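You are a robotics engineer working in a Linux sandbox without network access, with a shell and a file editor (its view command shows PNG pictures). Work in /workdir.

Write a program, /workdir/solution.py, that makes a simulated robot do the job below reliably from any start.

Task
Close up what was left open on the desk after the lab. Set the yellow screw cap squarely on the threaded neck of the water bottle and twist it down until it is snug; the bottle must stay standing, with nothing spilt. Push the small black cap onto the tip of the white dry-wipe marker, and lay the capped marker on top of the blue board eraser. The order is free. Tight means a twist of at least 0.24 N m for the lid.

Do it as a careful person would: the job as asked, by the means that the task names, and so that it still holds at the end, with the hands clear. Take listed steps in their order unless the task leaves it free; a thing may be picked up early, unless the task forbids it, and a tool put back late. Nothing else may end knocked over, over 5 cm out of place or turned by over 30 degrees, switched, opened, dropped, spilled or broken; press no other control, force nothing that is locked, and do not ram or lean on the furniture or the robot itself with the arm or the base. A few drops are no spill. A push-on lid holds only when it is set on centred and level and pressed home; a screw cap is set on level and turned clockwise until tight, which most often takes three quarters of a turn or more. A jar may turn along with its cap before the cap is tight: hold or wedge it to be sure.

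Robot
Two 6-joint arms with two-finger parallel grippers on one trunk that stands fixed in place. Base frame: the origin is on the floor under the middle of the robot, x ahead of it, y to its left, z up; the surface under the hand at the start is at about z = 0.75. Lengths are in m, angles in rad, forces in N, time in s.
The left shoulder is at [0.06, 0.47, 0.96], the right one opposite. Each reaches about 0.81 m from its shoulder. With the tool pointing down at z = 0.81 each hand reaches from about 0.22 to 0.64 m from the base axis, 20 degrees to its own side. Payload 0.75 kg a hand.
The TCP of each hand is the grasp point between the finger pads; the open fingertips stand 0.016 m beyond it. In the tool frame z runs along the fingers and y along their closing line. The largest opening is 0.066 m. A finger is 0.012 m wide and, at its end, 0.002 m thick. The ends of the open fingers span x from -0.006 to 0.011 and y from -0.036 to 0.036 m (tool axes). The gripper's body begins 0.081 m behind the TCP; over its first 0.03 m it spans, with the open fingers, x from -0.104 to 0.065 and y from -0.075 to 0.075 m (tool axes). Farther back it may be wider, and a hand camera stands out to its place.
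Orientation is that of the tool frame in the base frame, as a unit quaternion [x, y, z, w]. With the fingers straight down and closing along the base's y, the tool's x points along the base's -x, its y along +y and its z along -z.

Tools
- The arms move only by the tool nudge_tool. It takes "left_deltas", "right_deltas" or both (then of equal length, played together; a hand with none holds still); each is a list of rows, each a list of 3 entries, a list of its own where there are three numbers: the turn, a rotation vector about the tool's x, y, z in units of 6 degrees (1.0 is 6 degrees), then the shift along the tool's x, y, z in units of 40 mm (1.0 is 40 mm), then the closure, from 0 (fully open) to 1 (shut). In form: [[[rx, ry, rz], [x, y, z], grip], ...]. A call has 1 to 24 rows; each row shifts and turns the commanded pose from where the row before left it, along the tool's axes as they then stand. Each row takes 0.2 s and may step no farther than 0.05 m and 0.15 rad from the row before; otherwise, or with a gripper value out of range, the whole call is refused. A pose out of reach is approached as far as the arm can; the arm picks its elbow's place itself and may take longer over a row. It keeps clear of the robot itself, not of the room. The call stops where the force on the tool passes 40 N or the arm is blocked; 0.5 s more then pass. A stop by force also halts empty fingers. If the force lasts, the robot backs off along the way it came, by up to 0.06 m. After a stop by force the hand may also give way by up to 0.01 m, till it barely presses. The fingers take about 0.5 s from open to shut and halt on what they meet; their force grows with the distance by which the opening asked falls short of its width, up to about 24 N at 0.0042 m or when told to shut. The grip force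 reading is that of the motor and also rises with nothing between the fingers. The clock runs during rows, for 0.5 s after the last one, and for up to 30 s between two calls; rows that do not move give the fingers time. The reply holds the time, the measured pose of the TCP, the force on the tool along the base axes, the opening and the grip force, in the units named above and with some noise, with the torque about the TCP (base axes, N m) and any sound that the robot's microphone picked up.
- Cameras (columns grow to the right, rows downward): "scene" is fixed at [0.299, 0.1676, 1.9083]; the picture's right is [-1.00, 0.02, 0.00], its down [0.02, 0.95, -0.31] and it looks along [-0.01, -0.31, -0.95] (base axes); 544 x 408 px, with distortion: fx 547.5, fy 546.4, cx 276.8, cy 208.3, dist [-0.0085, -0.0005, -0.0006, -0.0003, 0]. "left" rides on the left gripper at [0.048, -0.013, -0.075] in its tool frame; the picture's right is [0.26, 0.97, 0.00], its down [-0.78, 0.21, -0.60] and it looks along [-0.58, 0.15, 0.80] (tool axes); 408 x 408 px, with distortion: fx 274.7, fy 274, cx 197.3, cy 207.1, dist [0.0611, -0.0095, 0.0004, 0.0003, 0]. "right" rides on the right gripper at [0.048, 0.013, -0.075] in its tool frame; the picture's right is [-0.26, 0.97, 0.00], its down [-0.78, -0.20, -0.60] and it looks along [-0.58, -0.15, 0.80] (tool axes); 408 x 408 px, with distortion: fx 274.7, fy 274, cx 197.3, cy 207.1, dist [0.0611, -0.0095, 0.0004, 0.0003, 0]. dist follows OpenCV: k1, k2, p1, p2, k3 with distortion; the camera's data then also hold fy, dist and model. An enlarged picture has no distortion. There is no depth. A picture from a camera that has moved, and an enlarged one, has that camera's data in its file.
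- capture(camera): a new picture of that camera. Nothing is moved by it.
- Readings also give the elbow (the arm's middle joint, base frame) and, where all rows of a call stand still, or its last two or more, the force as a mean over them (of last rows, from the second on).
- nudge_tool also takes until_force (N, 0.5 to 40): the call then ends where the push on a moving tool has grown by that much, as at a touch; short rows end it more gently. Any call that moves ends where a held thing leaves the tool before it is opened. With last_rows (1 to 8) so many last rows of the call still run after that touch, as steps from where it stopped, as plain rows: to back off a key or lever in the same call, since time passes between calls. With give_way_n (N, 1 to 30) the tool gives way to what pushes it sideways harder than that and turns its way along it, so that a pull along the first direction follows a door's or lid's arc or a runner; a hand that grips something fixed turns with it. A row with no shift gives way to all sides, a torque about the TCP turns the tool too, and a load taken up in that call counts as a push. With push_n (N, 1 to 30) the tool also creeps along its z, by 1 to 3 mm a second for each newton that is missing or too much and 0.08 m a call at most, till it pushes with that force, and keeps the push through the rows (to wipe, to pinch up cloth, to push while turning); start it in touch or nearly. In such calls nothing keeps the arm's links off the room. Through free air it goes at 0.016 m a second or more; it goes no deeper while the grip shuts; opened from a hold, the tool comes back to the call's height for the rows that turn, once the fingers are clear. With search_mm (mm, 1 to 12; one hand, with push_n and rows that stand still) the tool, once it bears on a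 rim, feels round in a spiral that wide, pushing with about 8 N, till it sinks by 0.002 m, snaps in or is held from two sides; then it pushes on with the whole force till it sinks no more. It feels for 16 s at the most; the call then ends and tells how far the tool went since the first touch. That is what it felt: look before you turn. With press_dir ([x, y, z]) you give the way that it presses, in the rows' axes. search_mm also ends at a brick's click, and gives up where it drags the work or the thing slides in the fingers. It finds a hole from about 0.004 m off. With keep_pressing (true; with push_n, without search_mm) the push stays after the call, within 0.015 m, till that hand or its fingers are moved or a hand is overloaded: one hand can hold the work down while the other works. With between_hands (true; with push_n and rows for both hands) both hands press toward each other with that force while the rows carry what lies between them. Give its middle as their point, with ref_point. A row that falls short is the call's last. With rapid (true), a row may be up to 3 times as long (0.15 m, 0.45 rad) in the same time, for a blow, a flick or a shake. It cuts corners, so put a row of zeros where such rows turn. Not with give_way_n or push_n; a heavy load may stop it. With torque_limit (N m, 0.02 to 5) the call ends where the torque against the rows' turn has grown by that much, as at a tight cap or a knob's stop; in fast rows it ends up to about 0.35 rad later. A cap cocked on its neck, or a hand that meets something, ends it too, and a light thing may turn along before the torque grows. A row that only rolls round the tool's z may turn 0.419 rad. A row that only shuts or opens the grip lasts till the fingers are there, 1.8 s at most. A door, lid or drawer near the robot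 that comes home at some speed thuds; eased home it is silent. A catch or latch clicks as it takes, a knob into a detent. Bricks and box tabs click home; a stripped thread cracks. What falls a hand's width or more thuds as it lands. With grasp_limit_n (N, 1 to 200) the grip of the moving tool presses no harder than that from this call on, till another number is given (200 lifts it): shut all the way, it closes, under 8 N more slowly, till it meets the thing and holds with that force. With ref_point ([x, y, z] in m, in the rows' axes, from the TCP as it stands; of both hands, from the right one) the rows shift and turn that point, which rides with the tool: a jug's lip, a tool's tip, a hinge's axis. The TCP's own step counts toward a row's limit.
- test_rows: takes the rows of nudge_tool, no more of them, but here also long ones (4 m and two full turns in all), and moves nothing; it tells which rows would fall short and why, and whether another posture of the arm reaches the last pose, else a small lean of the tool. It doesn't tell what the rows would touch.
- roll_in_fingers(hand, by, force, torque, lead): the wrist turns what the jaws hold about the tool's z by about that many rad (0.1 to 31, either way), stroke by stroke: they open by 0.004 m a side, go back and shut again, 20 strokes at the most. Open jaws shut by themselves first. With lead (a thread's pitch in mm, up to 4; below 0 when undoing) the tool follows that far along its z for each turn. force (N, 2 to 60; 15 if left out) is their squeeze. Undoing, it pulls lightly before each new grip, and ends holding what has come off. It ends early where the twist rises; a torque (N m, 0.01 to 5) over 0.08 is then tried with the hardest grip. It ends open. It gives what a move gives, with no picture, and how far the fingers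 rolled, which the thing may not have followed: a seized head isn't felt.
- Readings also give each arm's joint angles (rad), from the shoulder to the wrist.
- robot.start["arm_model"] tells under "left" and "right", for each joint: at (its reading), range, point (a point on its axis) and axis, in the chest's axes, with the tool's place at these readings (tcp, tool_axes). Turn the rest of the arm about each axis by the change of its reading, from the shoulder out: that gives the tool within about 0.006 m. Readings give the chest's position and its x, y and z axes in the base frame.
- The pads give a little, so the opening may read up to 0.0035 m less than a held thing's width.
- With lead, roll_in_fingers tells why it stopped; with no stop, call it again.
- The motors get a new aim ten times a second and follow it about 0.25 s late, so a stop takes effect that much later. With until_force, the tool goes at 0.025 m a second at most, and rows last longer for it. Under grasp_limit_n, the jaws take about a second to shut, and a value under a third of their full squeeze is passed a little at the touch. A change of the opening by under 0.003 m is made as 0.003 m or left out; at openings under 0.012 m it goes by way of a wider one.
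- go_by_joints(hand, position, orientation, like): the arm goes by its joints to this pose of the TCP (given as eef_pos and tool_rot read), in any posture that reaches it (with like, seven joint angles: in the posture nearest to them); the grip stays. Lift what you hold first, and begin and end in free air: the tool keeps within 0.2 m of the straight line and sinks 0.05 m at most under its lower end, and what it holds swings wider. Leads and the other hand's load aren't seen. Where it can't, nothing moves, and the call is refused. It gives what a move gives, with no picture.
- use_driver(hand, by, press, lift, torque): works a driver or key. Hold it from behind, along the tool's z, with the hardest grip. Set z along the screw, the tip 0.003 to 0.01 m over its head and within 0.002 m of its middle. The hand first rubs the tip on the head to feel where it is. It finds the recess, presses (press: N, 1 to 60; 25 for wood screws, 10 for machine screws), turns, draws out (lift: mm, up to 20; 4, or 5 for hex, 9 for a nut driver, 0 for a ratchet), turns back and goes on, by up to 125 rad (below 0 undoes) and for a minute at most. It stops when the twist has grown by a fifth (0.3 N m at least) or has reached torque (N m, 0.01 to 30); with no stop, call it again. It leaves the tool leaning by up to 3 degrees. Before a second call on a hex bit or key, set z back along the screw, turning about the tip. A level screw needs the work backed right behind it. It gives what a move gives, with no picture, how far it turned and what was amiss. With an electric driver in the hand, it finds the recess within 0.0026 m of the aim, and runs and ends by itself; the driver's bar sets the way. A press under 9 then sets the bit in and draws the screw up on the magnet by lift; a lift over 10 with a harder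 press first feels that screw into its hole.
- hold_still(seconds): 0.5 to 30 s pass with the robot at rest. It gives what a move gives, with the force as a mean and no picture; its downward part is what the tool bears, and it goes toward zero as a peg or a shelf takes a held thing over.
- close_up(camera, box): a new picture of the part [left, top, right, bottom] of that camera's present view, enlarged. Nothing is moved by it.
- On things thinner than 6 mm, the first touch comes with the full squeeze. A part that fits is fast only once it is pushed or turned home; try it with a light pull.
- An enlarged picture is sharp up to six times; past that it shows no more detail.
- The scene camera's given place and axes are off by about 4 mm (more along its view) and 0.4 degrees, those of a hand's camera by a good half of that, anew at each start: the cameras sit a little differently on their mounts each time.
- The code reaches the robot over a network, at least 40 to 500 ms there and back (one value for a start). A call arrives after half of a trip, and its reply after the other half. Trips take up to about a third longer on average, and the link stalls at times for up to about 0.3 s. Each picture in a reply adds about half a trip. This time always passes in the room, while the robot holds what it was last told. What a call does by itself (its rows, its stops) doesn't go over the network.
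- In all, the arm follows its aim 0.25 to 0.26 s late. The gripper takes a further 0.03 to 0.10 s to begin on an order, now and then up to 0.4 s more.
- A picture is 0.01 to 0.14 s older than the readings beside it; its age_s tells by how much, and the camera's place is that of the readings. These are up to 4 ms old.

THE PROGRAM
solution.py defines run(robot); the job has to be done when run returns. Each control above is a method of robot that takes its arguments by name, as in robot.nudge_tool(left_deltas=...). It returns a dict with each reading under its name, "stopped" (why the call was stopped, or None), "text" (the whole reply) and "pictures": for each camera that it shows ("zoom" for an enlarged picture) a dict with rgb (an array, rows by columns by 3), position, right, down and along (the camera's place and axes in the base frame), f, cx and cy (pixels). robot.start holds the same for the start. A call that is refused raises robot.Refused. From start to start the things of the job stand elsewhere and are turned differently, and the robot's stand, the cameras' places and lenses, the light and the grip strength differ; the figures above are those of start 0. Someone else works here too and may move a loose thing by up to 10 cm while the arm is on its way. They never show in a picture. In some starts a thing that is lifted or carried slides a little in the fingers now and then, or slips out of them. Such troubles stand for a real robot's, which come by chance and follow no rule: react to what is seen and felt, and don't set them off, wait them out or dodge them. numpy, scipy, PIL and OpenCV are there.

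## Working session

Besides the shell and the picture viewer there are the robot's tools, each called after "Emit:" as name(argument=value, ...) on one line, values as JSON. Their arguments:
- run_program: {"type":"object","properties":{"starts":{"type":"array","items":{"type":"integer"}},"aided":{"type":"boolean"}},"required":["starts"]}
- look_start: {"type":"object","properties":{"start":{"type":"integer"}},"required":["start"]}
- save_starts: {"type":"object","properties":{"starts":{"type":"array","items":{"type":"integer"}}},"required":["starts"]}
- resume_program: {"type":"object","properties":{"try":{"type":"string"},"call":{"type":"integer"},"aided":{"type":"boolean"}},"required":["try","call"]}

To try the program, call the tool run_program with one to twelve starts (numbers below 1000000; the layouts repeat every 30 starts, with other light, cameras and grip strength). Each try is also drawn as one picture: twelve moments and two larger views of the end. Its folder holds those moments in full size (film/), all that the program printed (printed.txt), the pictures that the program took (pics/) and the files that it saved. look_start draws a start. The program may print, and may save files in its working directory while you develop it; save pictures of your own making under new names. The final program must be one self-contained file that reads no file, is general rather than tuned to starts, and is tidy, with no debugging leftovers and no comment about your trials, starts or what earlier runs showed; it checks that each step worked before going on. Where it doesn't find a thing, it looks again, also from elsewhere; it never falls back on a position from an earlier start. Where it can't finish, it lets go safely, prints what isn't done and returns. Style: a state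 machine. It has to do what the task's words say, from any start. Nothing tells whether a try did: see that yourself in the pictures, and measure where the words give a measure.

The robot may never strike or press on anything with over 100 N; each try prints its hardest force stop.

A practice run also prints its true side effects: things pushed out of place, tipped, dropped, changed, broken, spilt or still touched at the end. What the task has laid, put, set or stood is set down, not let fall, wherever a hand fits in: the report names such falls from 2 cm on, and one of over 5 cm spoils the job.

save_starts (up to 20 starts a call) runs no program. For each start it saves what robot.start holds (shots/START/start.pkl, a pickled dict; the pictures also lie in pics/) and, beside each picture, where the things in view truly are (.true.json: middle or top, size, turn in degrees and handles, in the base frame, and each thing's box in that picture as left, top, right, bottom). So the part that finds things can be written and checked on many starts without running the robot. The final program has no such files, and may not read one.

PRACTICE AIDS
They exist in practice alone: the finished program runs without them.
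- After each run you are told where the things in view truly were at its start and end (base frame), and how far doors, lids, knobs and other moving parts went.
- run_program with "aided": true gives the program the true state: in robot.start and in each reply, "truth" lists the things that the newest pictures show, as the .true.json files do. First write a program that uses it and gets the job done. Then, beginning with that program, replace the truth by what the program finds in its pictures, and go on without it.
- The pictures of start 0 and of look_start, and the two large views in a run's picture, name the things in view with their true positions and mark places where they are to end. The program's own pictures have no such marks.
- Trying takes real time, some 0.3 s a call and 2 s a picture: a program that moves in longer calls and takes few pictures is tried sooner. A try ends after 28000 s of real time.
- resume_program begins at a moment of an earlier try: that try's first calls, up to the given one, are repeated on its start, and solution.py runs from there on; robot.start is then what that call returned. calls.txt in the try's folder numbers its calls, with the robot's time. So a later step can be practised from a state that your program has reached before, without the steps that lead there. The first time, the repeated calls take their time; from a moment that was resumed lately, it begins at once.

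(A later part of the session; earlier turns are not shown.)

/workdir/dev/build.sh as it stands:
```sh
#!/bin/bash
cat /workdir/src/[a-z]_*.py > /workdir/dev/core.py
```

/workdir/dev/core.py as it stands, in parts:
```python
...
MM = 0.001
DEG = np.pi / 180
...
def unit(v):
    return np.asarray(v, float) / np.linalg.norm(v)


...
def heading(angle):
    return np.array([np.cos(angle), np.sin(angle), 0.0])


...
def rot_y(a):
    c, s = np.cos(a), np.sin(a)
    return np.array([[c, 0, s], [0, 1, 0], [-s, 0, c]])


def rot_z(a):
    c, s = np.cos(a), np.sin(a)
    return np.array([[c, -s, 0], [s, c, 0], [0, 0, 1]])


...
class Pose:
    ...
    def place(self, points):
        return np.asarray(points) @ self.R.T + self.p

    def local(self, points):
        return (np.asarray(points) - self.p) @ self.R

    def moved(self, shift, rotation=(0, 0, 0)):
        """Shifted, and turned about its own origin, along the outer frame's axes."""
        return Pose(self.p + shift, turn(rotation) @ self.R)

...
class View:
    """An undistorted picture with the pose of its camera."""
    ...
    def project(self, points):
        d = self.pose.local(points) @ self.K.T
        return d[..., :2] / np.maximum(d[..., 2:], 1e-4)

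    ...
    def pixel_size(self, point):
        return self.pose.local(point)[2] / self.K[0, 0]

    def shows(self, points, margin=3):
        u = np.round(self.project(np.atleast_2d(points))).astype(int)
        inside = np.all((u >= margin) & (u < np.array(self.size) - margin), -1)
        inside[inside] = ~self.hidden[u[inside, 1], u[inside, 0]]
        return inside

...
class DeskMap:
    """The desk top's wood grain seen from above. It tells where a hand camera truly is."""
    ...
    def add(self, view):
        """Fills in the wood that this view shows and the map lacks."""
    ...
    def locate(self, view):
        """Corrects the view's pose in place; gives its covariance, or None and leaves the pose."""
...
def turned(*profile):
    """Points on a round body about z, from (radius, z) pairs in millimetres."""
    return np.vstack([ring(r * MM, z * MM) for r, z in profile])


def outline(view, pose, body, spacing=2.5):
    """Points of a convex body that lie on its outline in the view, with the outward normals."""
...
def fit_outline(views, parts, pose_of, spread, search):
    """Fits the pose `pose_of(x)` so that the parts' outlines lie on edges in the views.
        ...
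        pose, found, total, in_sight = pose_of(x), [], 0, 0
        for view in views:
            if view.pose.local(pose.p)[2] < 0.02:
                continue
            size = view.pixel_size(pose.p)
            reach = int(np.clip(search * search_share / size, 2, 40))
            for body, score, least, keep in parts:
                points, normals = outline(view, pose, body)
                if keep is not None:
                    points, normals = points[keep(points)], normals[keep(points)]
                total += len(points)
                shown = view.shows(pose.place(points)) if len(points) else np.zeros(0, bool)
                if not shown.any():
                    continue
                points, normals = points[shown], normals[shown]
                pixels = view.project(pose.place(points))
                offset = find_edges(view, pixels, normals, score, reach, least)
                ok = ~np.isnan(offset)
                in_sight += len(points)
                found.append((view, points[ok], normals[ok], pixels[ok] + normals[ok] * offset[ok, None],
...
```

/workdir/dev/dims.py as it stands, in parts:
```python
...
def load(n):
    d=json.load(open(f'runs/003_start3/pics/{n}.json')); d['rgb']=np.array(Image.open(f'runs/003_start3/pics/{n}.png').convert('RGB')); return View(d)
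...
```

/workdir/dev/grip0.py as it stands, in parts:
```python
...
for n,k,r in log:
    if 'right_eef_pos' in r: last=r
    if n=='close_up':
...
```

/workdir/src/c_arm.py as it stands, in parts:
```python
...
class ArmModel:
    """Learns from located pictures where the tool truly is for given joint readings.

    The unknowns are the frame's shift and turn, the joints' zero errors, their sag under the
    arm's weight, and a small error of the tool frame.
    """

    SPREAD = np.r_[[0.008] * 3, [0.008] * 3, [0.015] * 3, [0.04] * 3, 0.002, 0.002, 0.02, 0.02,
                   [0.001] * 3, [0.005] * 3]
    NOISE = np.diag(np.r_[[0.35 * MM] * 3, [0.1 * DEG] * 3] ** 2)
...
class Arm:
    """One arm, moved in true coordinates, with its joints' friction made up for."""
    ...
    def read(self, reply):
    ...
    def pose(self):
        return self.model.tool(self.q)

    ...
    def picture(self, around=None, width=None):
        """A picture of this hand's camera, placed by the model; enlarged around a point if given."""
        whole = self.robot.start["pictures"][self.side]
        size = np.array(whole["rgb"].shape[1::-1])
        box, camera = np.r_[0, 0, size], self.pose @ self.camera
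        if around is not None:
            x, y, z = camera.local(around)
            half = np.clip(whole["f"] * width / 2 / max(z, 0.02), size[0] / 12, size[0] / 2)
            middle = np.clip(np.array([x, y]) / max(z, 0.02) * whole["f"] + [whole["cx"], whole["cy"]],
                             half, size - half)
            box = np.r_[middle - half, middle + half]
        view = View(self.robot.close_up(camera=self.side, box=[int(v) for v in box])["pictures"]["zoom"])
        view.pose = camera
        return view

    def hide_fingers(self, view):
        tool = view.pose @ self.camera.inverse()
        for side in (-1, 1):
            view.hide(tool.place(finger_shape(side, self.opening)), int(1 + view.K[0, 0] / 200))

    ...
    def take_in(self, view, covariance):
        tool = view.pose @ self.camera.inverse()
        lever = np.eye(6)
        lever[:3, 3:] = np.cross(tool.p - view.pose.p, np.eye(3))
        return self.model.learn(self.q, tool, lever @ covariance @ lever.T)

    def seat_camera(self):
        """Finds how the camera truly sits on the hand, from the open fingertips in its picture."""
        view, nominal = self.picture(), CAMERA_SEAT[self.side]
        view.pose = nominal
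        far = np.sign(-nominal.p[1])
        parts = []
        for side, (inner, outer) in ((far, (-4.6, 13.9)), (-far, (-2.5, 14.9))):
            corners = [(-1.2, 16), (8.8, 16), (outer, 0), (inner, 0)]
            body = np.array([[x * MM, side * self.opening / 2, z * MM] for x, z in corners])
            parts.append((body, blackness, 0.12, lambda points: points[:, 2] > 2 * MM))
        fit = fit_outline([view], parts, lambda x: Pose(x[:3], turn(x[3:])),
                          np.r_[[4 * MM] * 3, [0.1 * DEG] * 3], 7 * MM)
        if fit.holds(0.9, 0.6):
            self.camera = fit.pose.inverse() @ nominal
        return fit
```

View /workdir/dev/o.png

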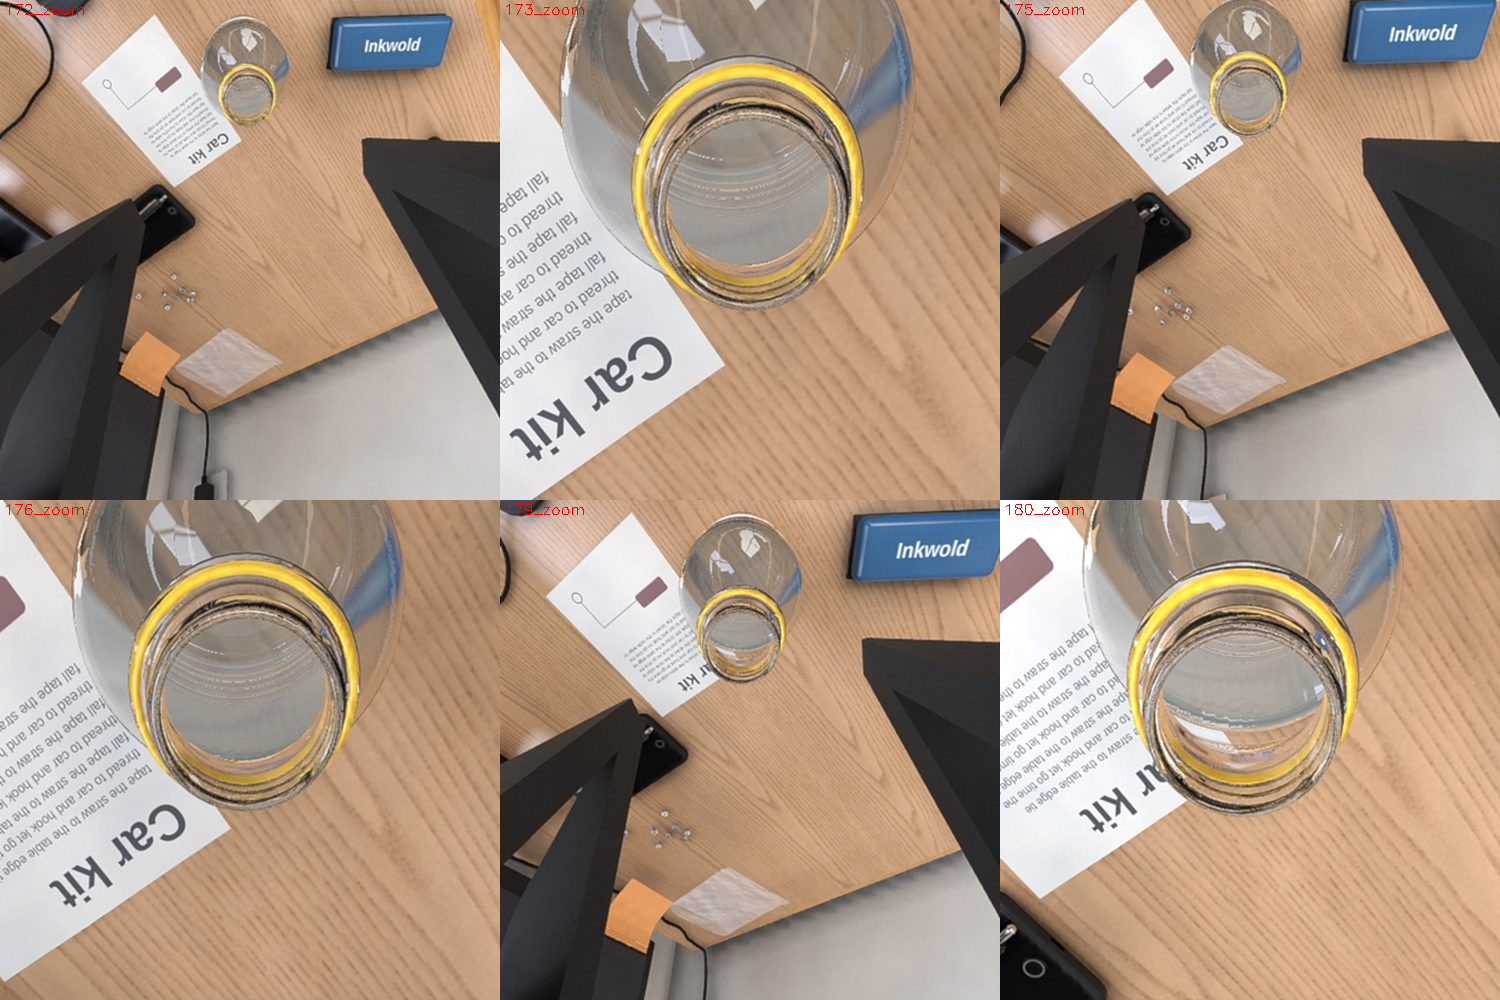

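```bash
cd /workdir; python3 - <<'E'
s=open('src/b_vision.py').read()
s=s.replace('''                if keep is not None:
                    points, normals = points[keep(points)], normals[keep(points)]
''','''                if keep is not None:
                    kept = keep(points, pose.local(view.pose.p))
                    points, normals = points[kept], normals[kept]
''')
open('src/b_vision.py','w').write(s)
s=open('src/c_arm.py').read()
s=s.replace('lambda points: points[:, 2] > 2 * MM','lambda points, eye: points[:, 2] > 2 * MM')
open('src/c_arm.py','w').write(s)
E
cat > src/d_things.py <<'E'
# -------------------------------------------------------------------- things

def between(low, high):
    return lambda points, eye: (points[:, 2] >= low * MM - 1e-6) & (points[:, 2] <= high * MM + 1e-6)


def facing(points, eye):
    return points[:, :2] @ unit(eye[:2]) > -2 * MM


def box(x, y, low, high):
    return np.array([[a * x, b * y, z] for a in (-1, 1) for b in (-1, 1) for z in (low, high)]) * MM


LID = [(turned((16, 0), (16, 13)), yellowness, 0.12, None)]
CAP = [(turned((9.5, 0), (9.5, 34)), blackness, 0.12, None)]
NECK = [(turned((14.2, 197), (15.25, 198), (14.2, 199)), yellowness, 0.12, facing)]
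ERASER = [(box(55, 22.5, 8, 28), blueness, 0.15, None)]
MARKER = [(turned((8.5, 0), (8.5, 83)), whiteness, 0.15, between(0, 80)),
          (turned((8.5, 83), (8.5, 91)), blackness, 0.15, None)]


def shifted(pose, x):
    return pose.moved([x[0], x[1], 0])
E
bash dev/build.sh
cat > dev/ov.py <<'E'
import sys; sys.path.insert(0,'/workdir/dev')
from core import *
import pickle
def overlay(view,parts,pose,size=400,pad=0.25,text=''):
    pts=np.vstack([view.project(pose.place(p[0])) for p in parts]); lo,hi=pts.min(0),pts.max(0); c=(lo+hi)/2; h=max((hi-lo).max()*(0.5+pad),8)
    s=size/(2*h); M=np.array([[s,0,size/2-s*c[0]],[0,s,size/2-s*c[1]]])
    im=cv2.warpAffine(view.rgb,M,(size,size),flags=cv2.INTER_CUBIC)
    for body,score,least,keep in parts:
        p,n=outline(view,pose,body)
        k=np.ones(len(p),bool) if keep is None else keep(p,pose.local(view.pose.p))
        k&=view.shows(pose.place(p))
        u=view.project(pose.place(p))
        step=max(1,int(len(u)/70))
        for a in (u[k]@M[:,:2].T+M[:,2])[::step]: cv2.circle(im,(int(a[0]*16),int(a[1]*16)),16,(255,0,255),-1,cv2.LINE_AA,4)
    cv2.putText(im,text,(3,14),0,0.45,(255,0,0),1); return im
def sheet(ims,cols,out='/workdir/dev/o.png'):
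    ims=list(ims); ims+= [np.zeros_like(ims[0])]*(-len(ims)%cols)
    cv2.imwrite(out,np.vstack([np.hstack(ims[i:i+cols]) for i in range(0,len(ims),cols)])[...,::-1])
def views_of(path):
    log=pickle.load(open(path,'rb'))
    class R: start=log[0][2]
    desk=DeskMap(); out=[]; arms={s:Arm(R,s,desk) for s in('left','right')}; T={}
    for i,(n,k,r) in enumerate(log):
        for t in r.get('truth',[]): T.setdefault(t['name'],t)
        if 'right_eef_pos' in r: [a.read(r) for a in arms.values()]
        if n in('capture','close_up'):
            v=View(list(r['pictures'].values())[0]); v.cam=k['camera']; v.i=i
            if v.cam=='scene': desk.add(v); v.located=False
            else:
                a=arms[v.cam]; v.pose=a.pose@a.camera; a.hide_fingers(v); v.located=False
                if n=='capture' or k['box']==[0,0,408,408]:
                    c=desk.locate(v); v.located=c is not None and a.take_in(v,c)
            out.append(v)
    return out,T
E
cat > dev/t_fit.py <<'E'
from ov import *
np.set_printoptions(precision=1,suppress=True,linewidth=200)
import os
f='/workdir/dev/v_%s.pkl'%sys.argv[1]
if not os.path.exists(f): pickle.dump(views_of(f'/workdir/runs/{sys.argv[1]}/log.pkl'),open(f,'wb'))
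V,T=pickle.load(open(f,'rb'))
def guess(name):
    t=T[name]; c=np.array(t['centre']); c[2]=0.75
    if name=='dry-wipe marker': return Pose(c-0.061*heading(45*DEG)+[0,0,0.0085],rot_z(45*DEG)@rot_y(np.pi/2))
    return Pose(c,rot_z(t['yaw']*DEG))
ims=[]
for name,parts in (('lid',LID),('marker cap',CAP),('water bottle',NECK),('board eraser',ERASER),('dry-wipe marker',MARKER)):
    if len(sys.argv)>2 and sys.argv[2] not in name: continue
    g=guess(name); mid=np.vstack([p[0] for p in parts]).mean(0); n=0
    for v in V:
        if not v.shows(g.place(mid))[0] or v.pose.local(g.place(mid))[2]<0.03: continue
        fit=fit_outline([v],parts,lambda x:g.moved([x[0],x[1],0],[0,0,x[2]]),np.array([0.01,0.01,0.1]),0.012)
        print(name,v.i,v.cam,'px %.2f'%(v.pixel_size(g.place(mid))*1e3),(fit.pose.place(mid)-g.place(mid))*1e3,'%.2f %.2f'%(fit.in_sight,fit.agreed))
        ims.append(overlay(v,parts,fit.pose,300,text=f'{v.i} {v.cam} {fit.agreed:.2f}'))
sheet(ims[:24],6)
E
cd dev; python3 t_fit.py 006_start0 bottle
```

```text
water bottle 5 scene px 0.66 [-5.4 -1.3  0. ] 1.00 0.87
water bottle 142 right px 0.70 [-6.7 -2.2  0. ] 1.00 0.81
water bottle 143 right px 0.18 [-6.  -1.5  0. ] 1.00 0.66
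water bottle 145 right px 0.53 [-6.7 -2.2  0. ] 1.00 0.77
water bottle 146 right px 0.18 [-6.3 -1.9  0. ] 1.00 0.63
water bottle 148 right px 0.46 [-6.5 -2.3  0. ] 1.00 0.69
water bottle 149 right px 0.18 [-6.4 -1.8  0. ] 1.00 0.73
```

View /workdir/dev/o.png

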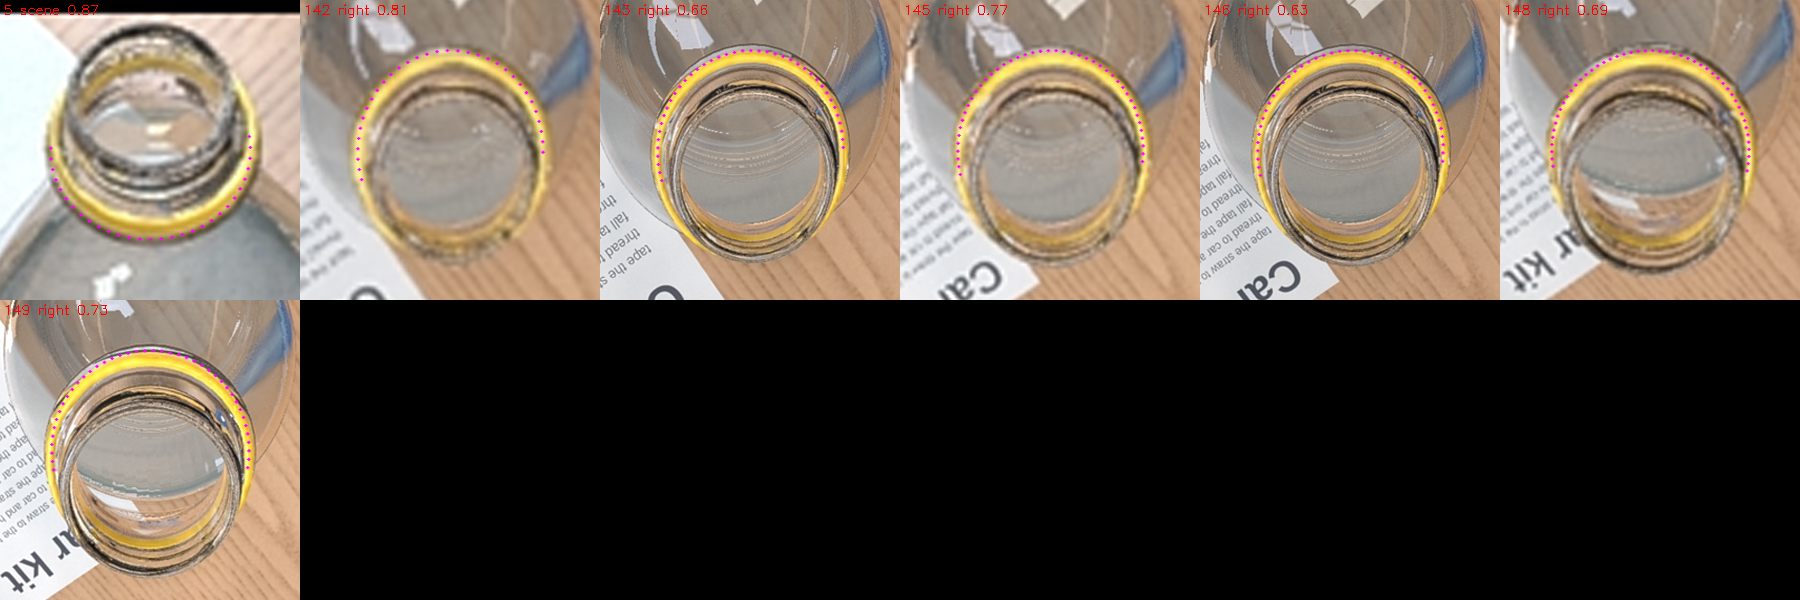

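```bash
cd /workdir/dev; cat > t_dim.py <<'E'
from ov import *
np.set_printoptions(precision=2,suppress=True,linewidth=200)
V,T=pickle.load(open('v_006_start0.pkl','rb'))
c=np.array(T['water bottle']['centre']); g=Pose([c[0]-0.006,c[1]-0.002,0.75])
VV=[v for v in V if v.shows(g.place([0,0,0.198]))[0] and v.pose.local(g.place([0,0,0.198]))[2]>0.03]
for rho in (0.3,1.0,1.6):
    parts=[(turned(*[(16-rho+rho*np.cos(a),198+rho*np.sin(a)) for a in np.linspace(-1.5,1.5,7)]),yellowness,0.12,facing)]
    f=fit_outline(VV,parts,lambda x:Pose(g.p+x[:3],np.diag([1+x[3],1+x[3],1])),np.array([.01,.01,.01,.1]),0.004)
    print(rho,(f.pose.p-g.p)*1e3,f.pose.R[0,0]*16,f.agreed)
E
python3 t_dim.py; python3 t_fit.py 004_start3 cap | head -30
```

```text
0.3 [0.43 0.21 0.92] 16.051050408644137 0.8022598870056498
1.0 [0.37 0.2  1.17] 16.024749476822134 0.800376647834275
1.6 [0.35 0.2  1.24] 16.01953284223634 0.807909604519774
marker cap 2 scene px 0.67 [-1.4  0.6  0. ] 1.00 0.79
marker cap 4 scene px 0.68 [-1.3  0.6  0. ] 1.00 0.79
marker cap 7 right px 1.62 [-0.1  0.1  0. ] 1.00 0.96
marker cap 9 right px 1.36 [-1.   0.5  0. ] 1.00 0.83
marker cap 11 right px 0.89 [-1.3  0.6  0. ] 1.00 0.74
marker cap 13 right px 0.59 [-1.3  0.6  0. ] 1.00 0.69
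marker cap 14 right px 0.58 [-1.3  0.6  0. ] 1.00 0.65
marker cap 34 right px 0.59 [-1.3  0.7  0. ] 1.00 0.64
marker cap 37 right px 0.57 [-1.2  0.5  0. ] 1.00 0.77
marker cap 39 right px 0.56 [-1.   0.4  0. ] 1.00 0.76
marker cap 41 right px 0.58 [-1.4  0.7  0. ] 1.00 0.66
marker cap 43 right px 0.59 [-1.3  1.1  0. ] 1.00 0.78
marker cap 45 right px 0.59 [-1.2  1.1  0. ] 1.00 0.76
marker cap 47 right px 0.58 [-1.3  0.7  0. ] 1.00 0.64
marker cap 49 right px 0.47 [-1.4  0.6  0. ] 1.00 0.77
marker cap 51 right px 0.40 [-1.6  0.2  0. ] 0.58 0.62
marker cap 53 right px 0.55 [-1.3  0.6  0. ] 1.00 0.70
marker cap 55 right px 0.64 [-1.  1.  0.] 1.00 0.76
marker cap 57 right px 0.45 [-1.1  0.5  0. ] 0.88 0.94
marker cap 59 right px 0.52 [-1.   0.5  0. ] 1.00 0.73
marker cap 61 right px 0.57 [-1.3  0.8  0. ] 1.00 0.73
marker cap 67 right px 1.24 [-0.8  0.9  0. ] 1.00 0.92
marker cap 71 left px 1.23 [-1.2  0.8  0. ] 1.00 1.00
marker cap 73 left px 0.69 [-1.4  1.   0. ] 1.00 1.00
marker cap 75 left px 0.49 [-1.3  0.9  0. ] 1.00 0.91
marker cap 83 left px 0.56 [-1.2  1.   0. ] 1.00 1.00
```

View /workdir/dev/o.png

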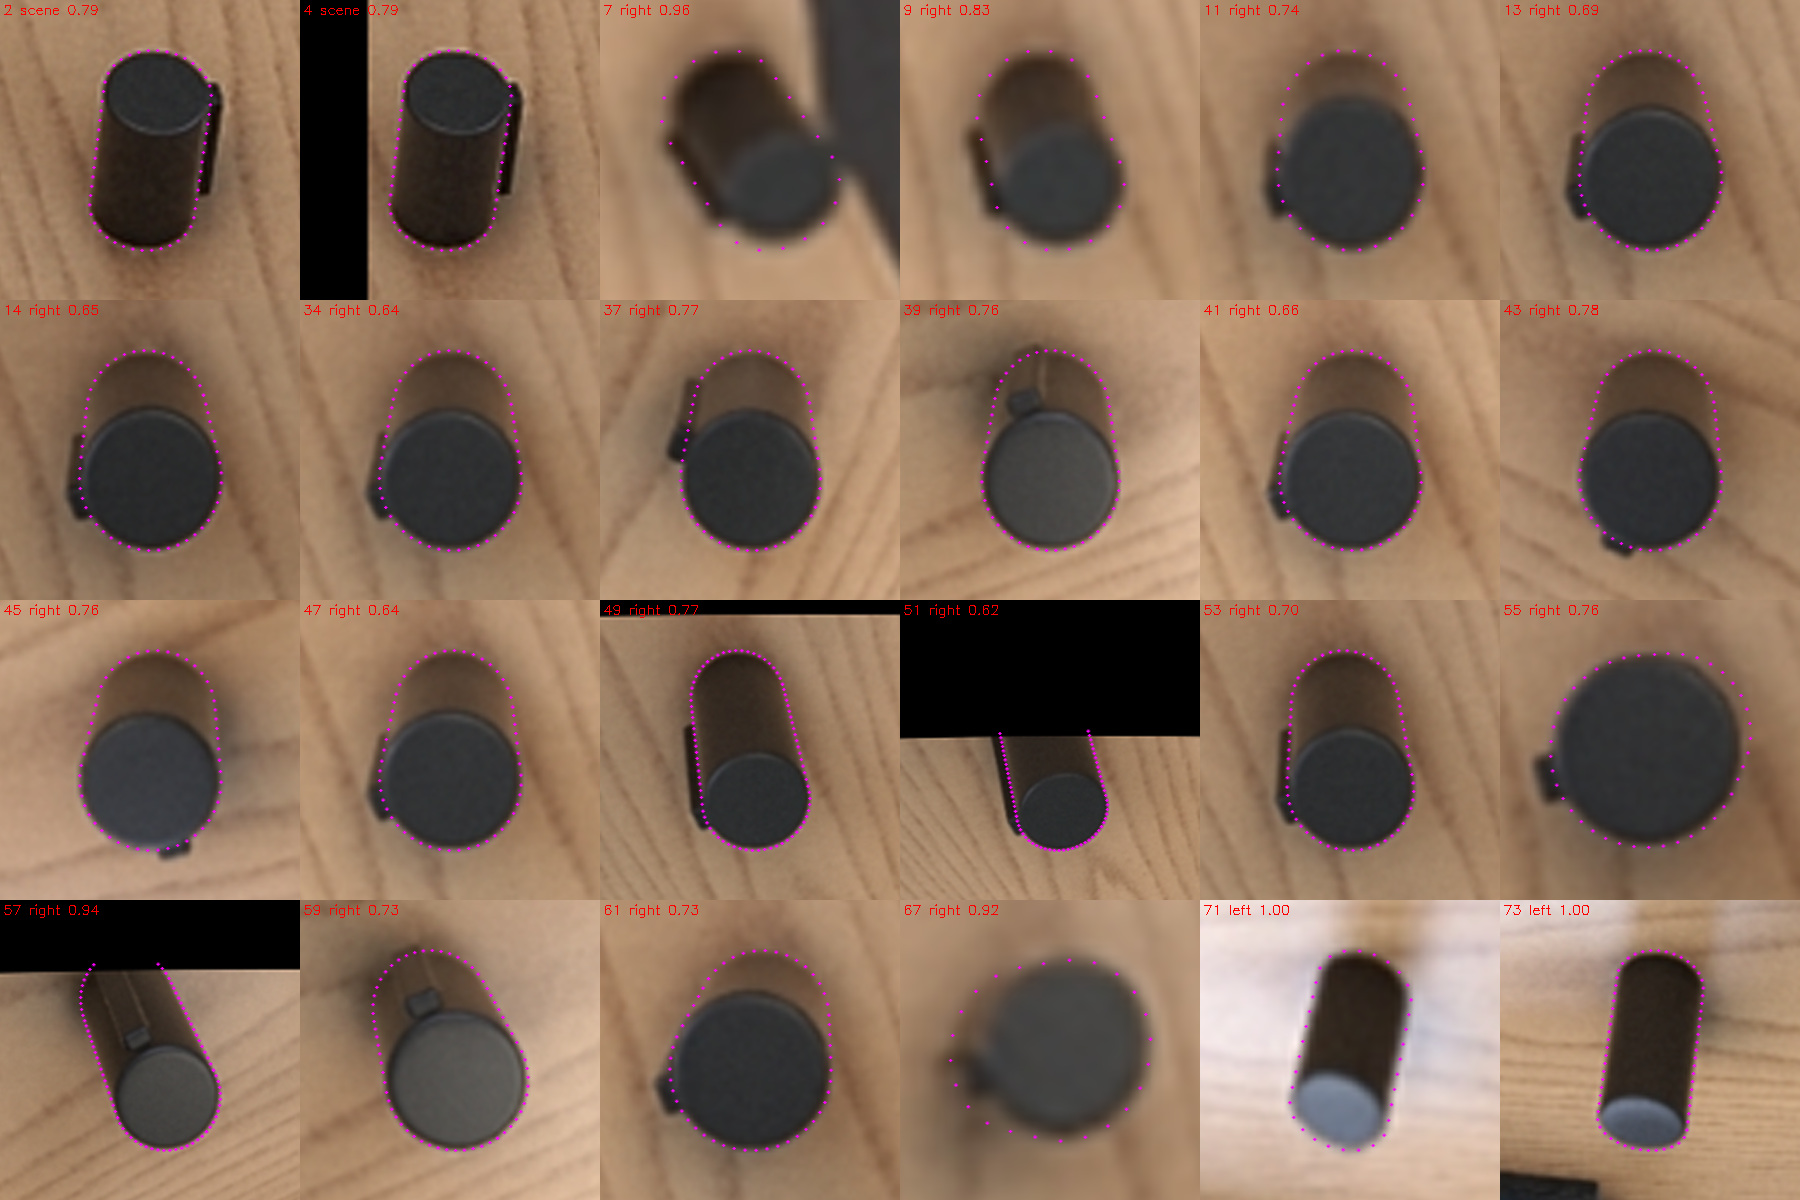

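```bash
cd /workdir; sed -i 's/^NECK = .*/NECK = [(turned((15.4, 198.2), (16, 199.2), (15.4, 200.2)), yellowness, 0.12, facing)]/' src/d_things.py; bash dev/build.sh; cd dev; python3 t_fit.py 004_start8 wipe | head -30; cp o.png o1.png;  python3 t_fit.py 004_start8 eraser | head -30; cp o.png o2.png; python3 t_fit.py 004_start8 lid | head -30; python3 - <<'E'
import cv2,numpy as np
a,b,c=[cv2.imread(f'/workdir/dev/{n}.png') for n in('o1','o2','o')]
cv2.imwrite('/workdir/dev/o.png',np.vstack([a[:300],a[600:1200],b[:300],c[:300]]))
E
```

```text
dry-wipe marker 2 scene px 0.92 [ 4.6 -2.6  0. ] 1.00 0.83
dry-wipe marker 4 scene px 0.91 [ 4.3 -2.5  0. ] 1.00 0.79
dry-wipe marker 7 right px 1.99 [ 3.1 -4.6  0. ] 1.00 0.74
dry-wipe marker 9 right px 1.72 [ 3.3 -4.3  0. ] 1.00 0.77
dry-wipe marker 11 right px 1.25 [ 4.2 -3.5  0. ] 1.00 0.79
dry-wipe marker 13 right px 0.96 [ 3.7 -3.3  0. ] 1.00 0.78
dry-wipe marker 14 right px 0.93 [ 3.9 -3.3  0. ] 1.00 0.77
dry-wipe marker 34 right px 0.95 [ 3.7 -3.2  0. ] 1.00 0.84
dry-wipe marker 41 right px 0.94 [ 3.7 -3.2  0. ] 1.00 0.82
dry-wipe marker 43 right px 0.89 [ 3.7 -3.5  0. ] 1.00 0.79
dry-wipe marker 47 right px 0.94 [ 3.8 -3.2  0. ] 1.00 0.81
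dry-wipe marker 49 right px 0.98 [ 3.9 -3.2  0. ] 0.90 0.77
dry-wipe marker 51 right px 0.97 [ 4.3 -3.   0. ] 1.00 0.79
dry-wipe marker 53 right px 0.98 [ 3.9 -3.1  0. ] 1.00 0.75
dry-wipe marker 55 right px 0.78 [ 3.8 -3.3  0. ] 0.85 0.76
dry-wipe marker 61 right px 0.83 [ 3.7 -3.4  0. ] 1.00 0.70
dry-wipe marker 63 right px 0.66 [ 3.6 -3.5  0. ] 1.00 0.74
dry-wipe marker 65 right px 0.47 [ 2.7 -4.2  0. ] 0.88 0.81
dry-wipe marker 67 right px 1.58 [ 6.3 -0.9  0. ] 1.00 0.76
dry-wipe marker 71 left px 1.46 [ 3.6 -3.5  0. ] 1.00 0.90
dry-wipe marker 73 left px 0.87 [ 4.7 -5.   0. ] 1.00 0.51
dry-wipe marker 77 left px 0.61 [ 4.  -4.1  0. ] 0.65 0.60
dry-wipe marker 81 left px 0.60 [ 4.  -4.1  0. ] 0.45 0.73
dry-wipe marker 83 left px 0.95 [ 3.9 -4.   0. ] 1.00 0.85
board eraser 2 scene px 0.90 [ 3.3 -6.5  0. ] 0.74 0.79
board eraser 3 scene px 0.90 [ 3.4 -6.   0. ] 1.00 0.56
board eraser 4 scene px 0.90 [ 2.9 -6.7  0. ] 0.72 0.65
board eraser 5 scene px 0.90 [ 2.9 -6.3  0. ] 1.00 0.47
board eraser 7 right px 1.70 [ 2.1 -7.9  0. ] 1.00 0.80
board eraser 9 right px 1.40 [ 0.3 -2.9  0. ] 1.00 0.75
board eraser 11 right px 0.93 [ 2.7 -3.9  0. ] 1.00 0.45
board eraser 13 right px 0.63 [ 2.4 -3.9  0. ] 0.55 0.66
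board eraser 14 right px 0.61 [ 2.5 -4.   0. ] 0.53 0.67
board eraser 34 right px 0.63 [ 2.4 -3.8  0. ] 0.49 0.69
board eraser 37 right px 0.47 [ 1.9 -7.1  0. ] 0.30 0.58
board eraser 41 right px 0.62 [ 2.4 -3.7  0. ] 0.48 0.69
board eraser 43 right px 0.75 [-0.6 -4.   0. ] 0.61 0.72
board eraser 45 right px 0.77 [-0.4 -2.5  0. ] 1.00 0.44
board eraser 47 right px 0.62 [ 2.3 -3.8  0. ] 0.45 0.70
board eraser 49 right px 0.51 [-0.8 -5.7  0. ] 0.42 0.69
board eraser 53 right px 0.60 [ 1.3 -4.6  0. ] 0.50 0.61
board eraser 67 right px 1.33 [ 4.8 -5.   0. ] 1.00 0.46
board eraser 71 left px 1.53 [0.8 2.  0. ] 1.00 0.70
board eraser 73 left px 1.01 [-4.6  3.4  0. ] 1.00 0.51
board eraser 75 left px 0.81 [  4.9 -12.4   0. ] 1.00 0.31
board eraser 77 left px 0.76 [3.  5.3 0. ] 0.51 0.56
board eraser 79 left px 0.90 [2.1 5.7 0. ] 0.87 0.54
board eraser 81 left px 0.75 [3.  4.2 0. ] 0.47 0.54
board eraser 83 left px 0.79 [-0.1  1.6  0. ] 0.84 0.54
lid 3 scene px 0.90 [ 4.2 -4.5  0. ] 1.00 1.00
lid 79 left px 1.39 [ 4.7 -4.   0. ] 1.00 0.93
```

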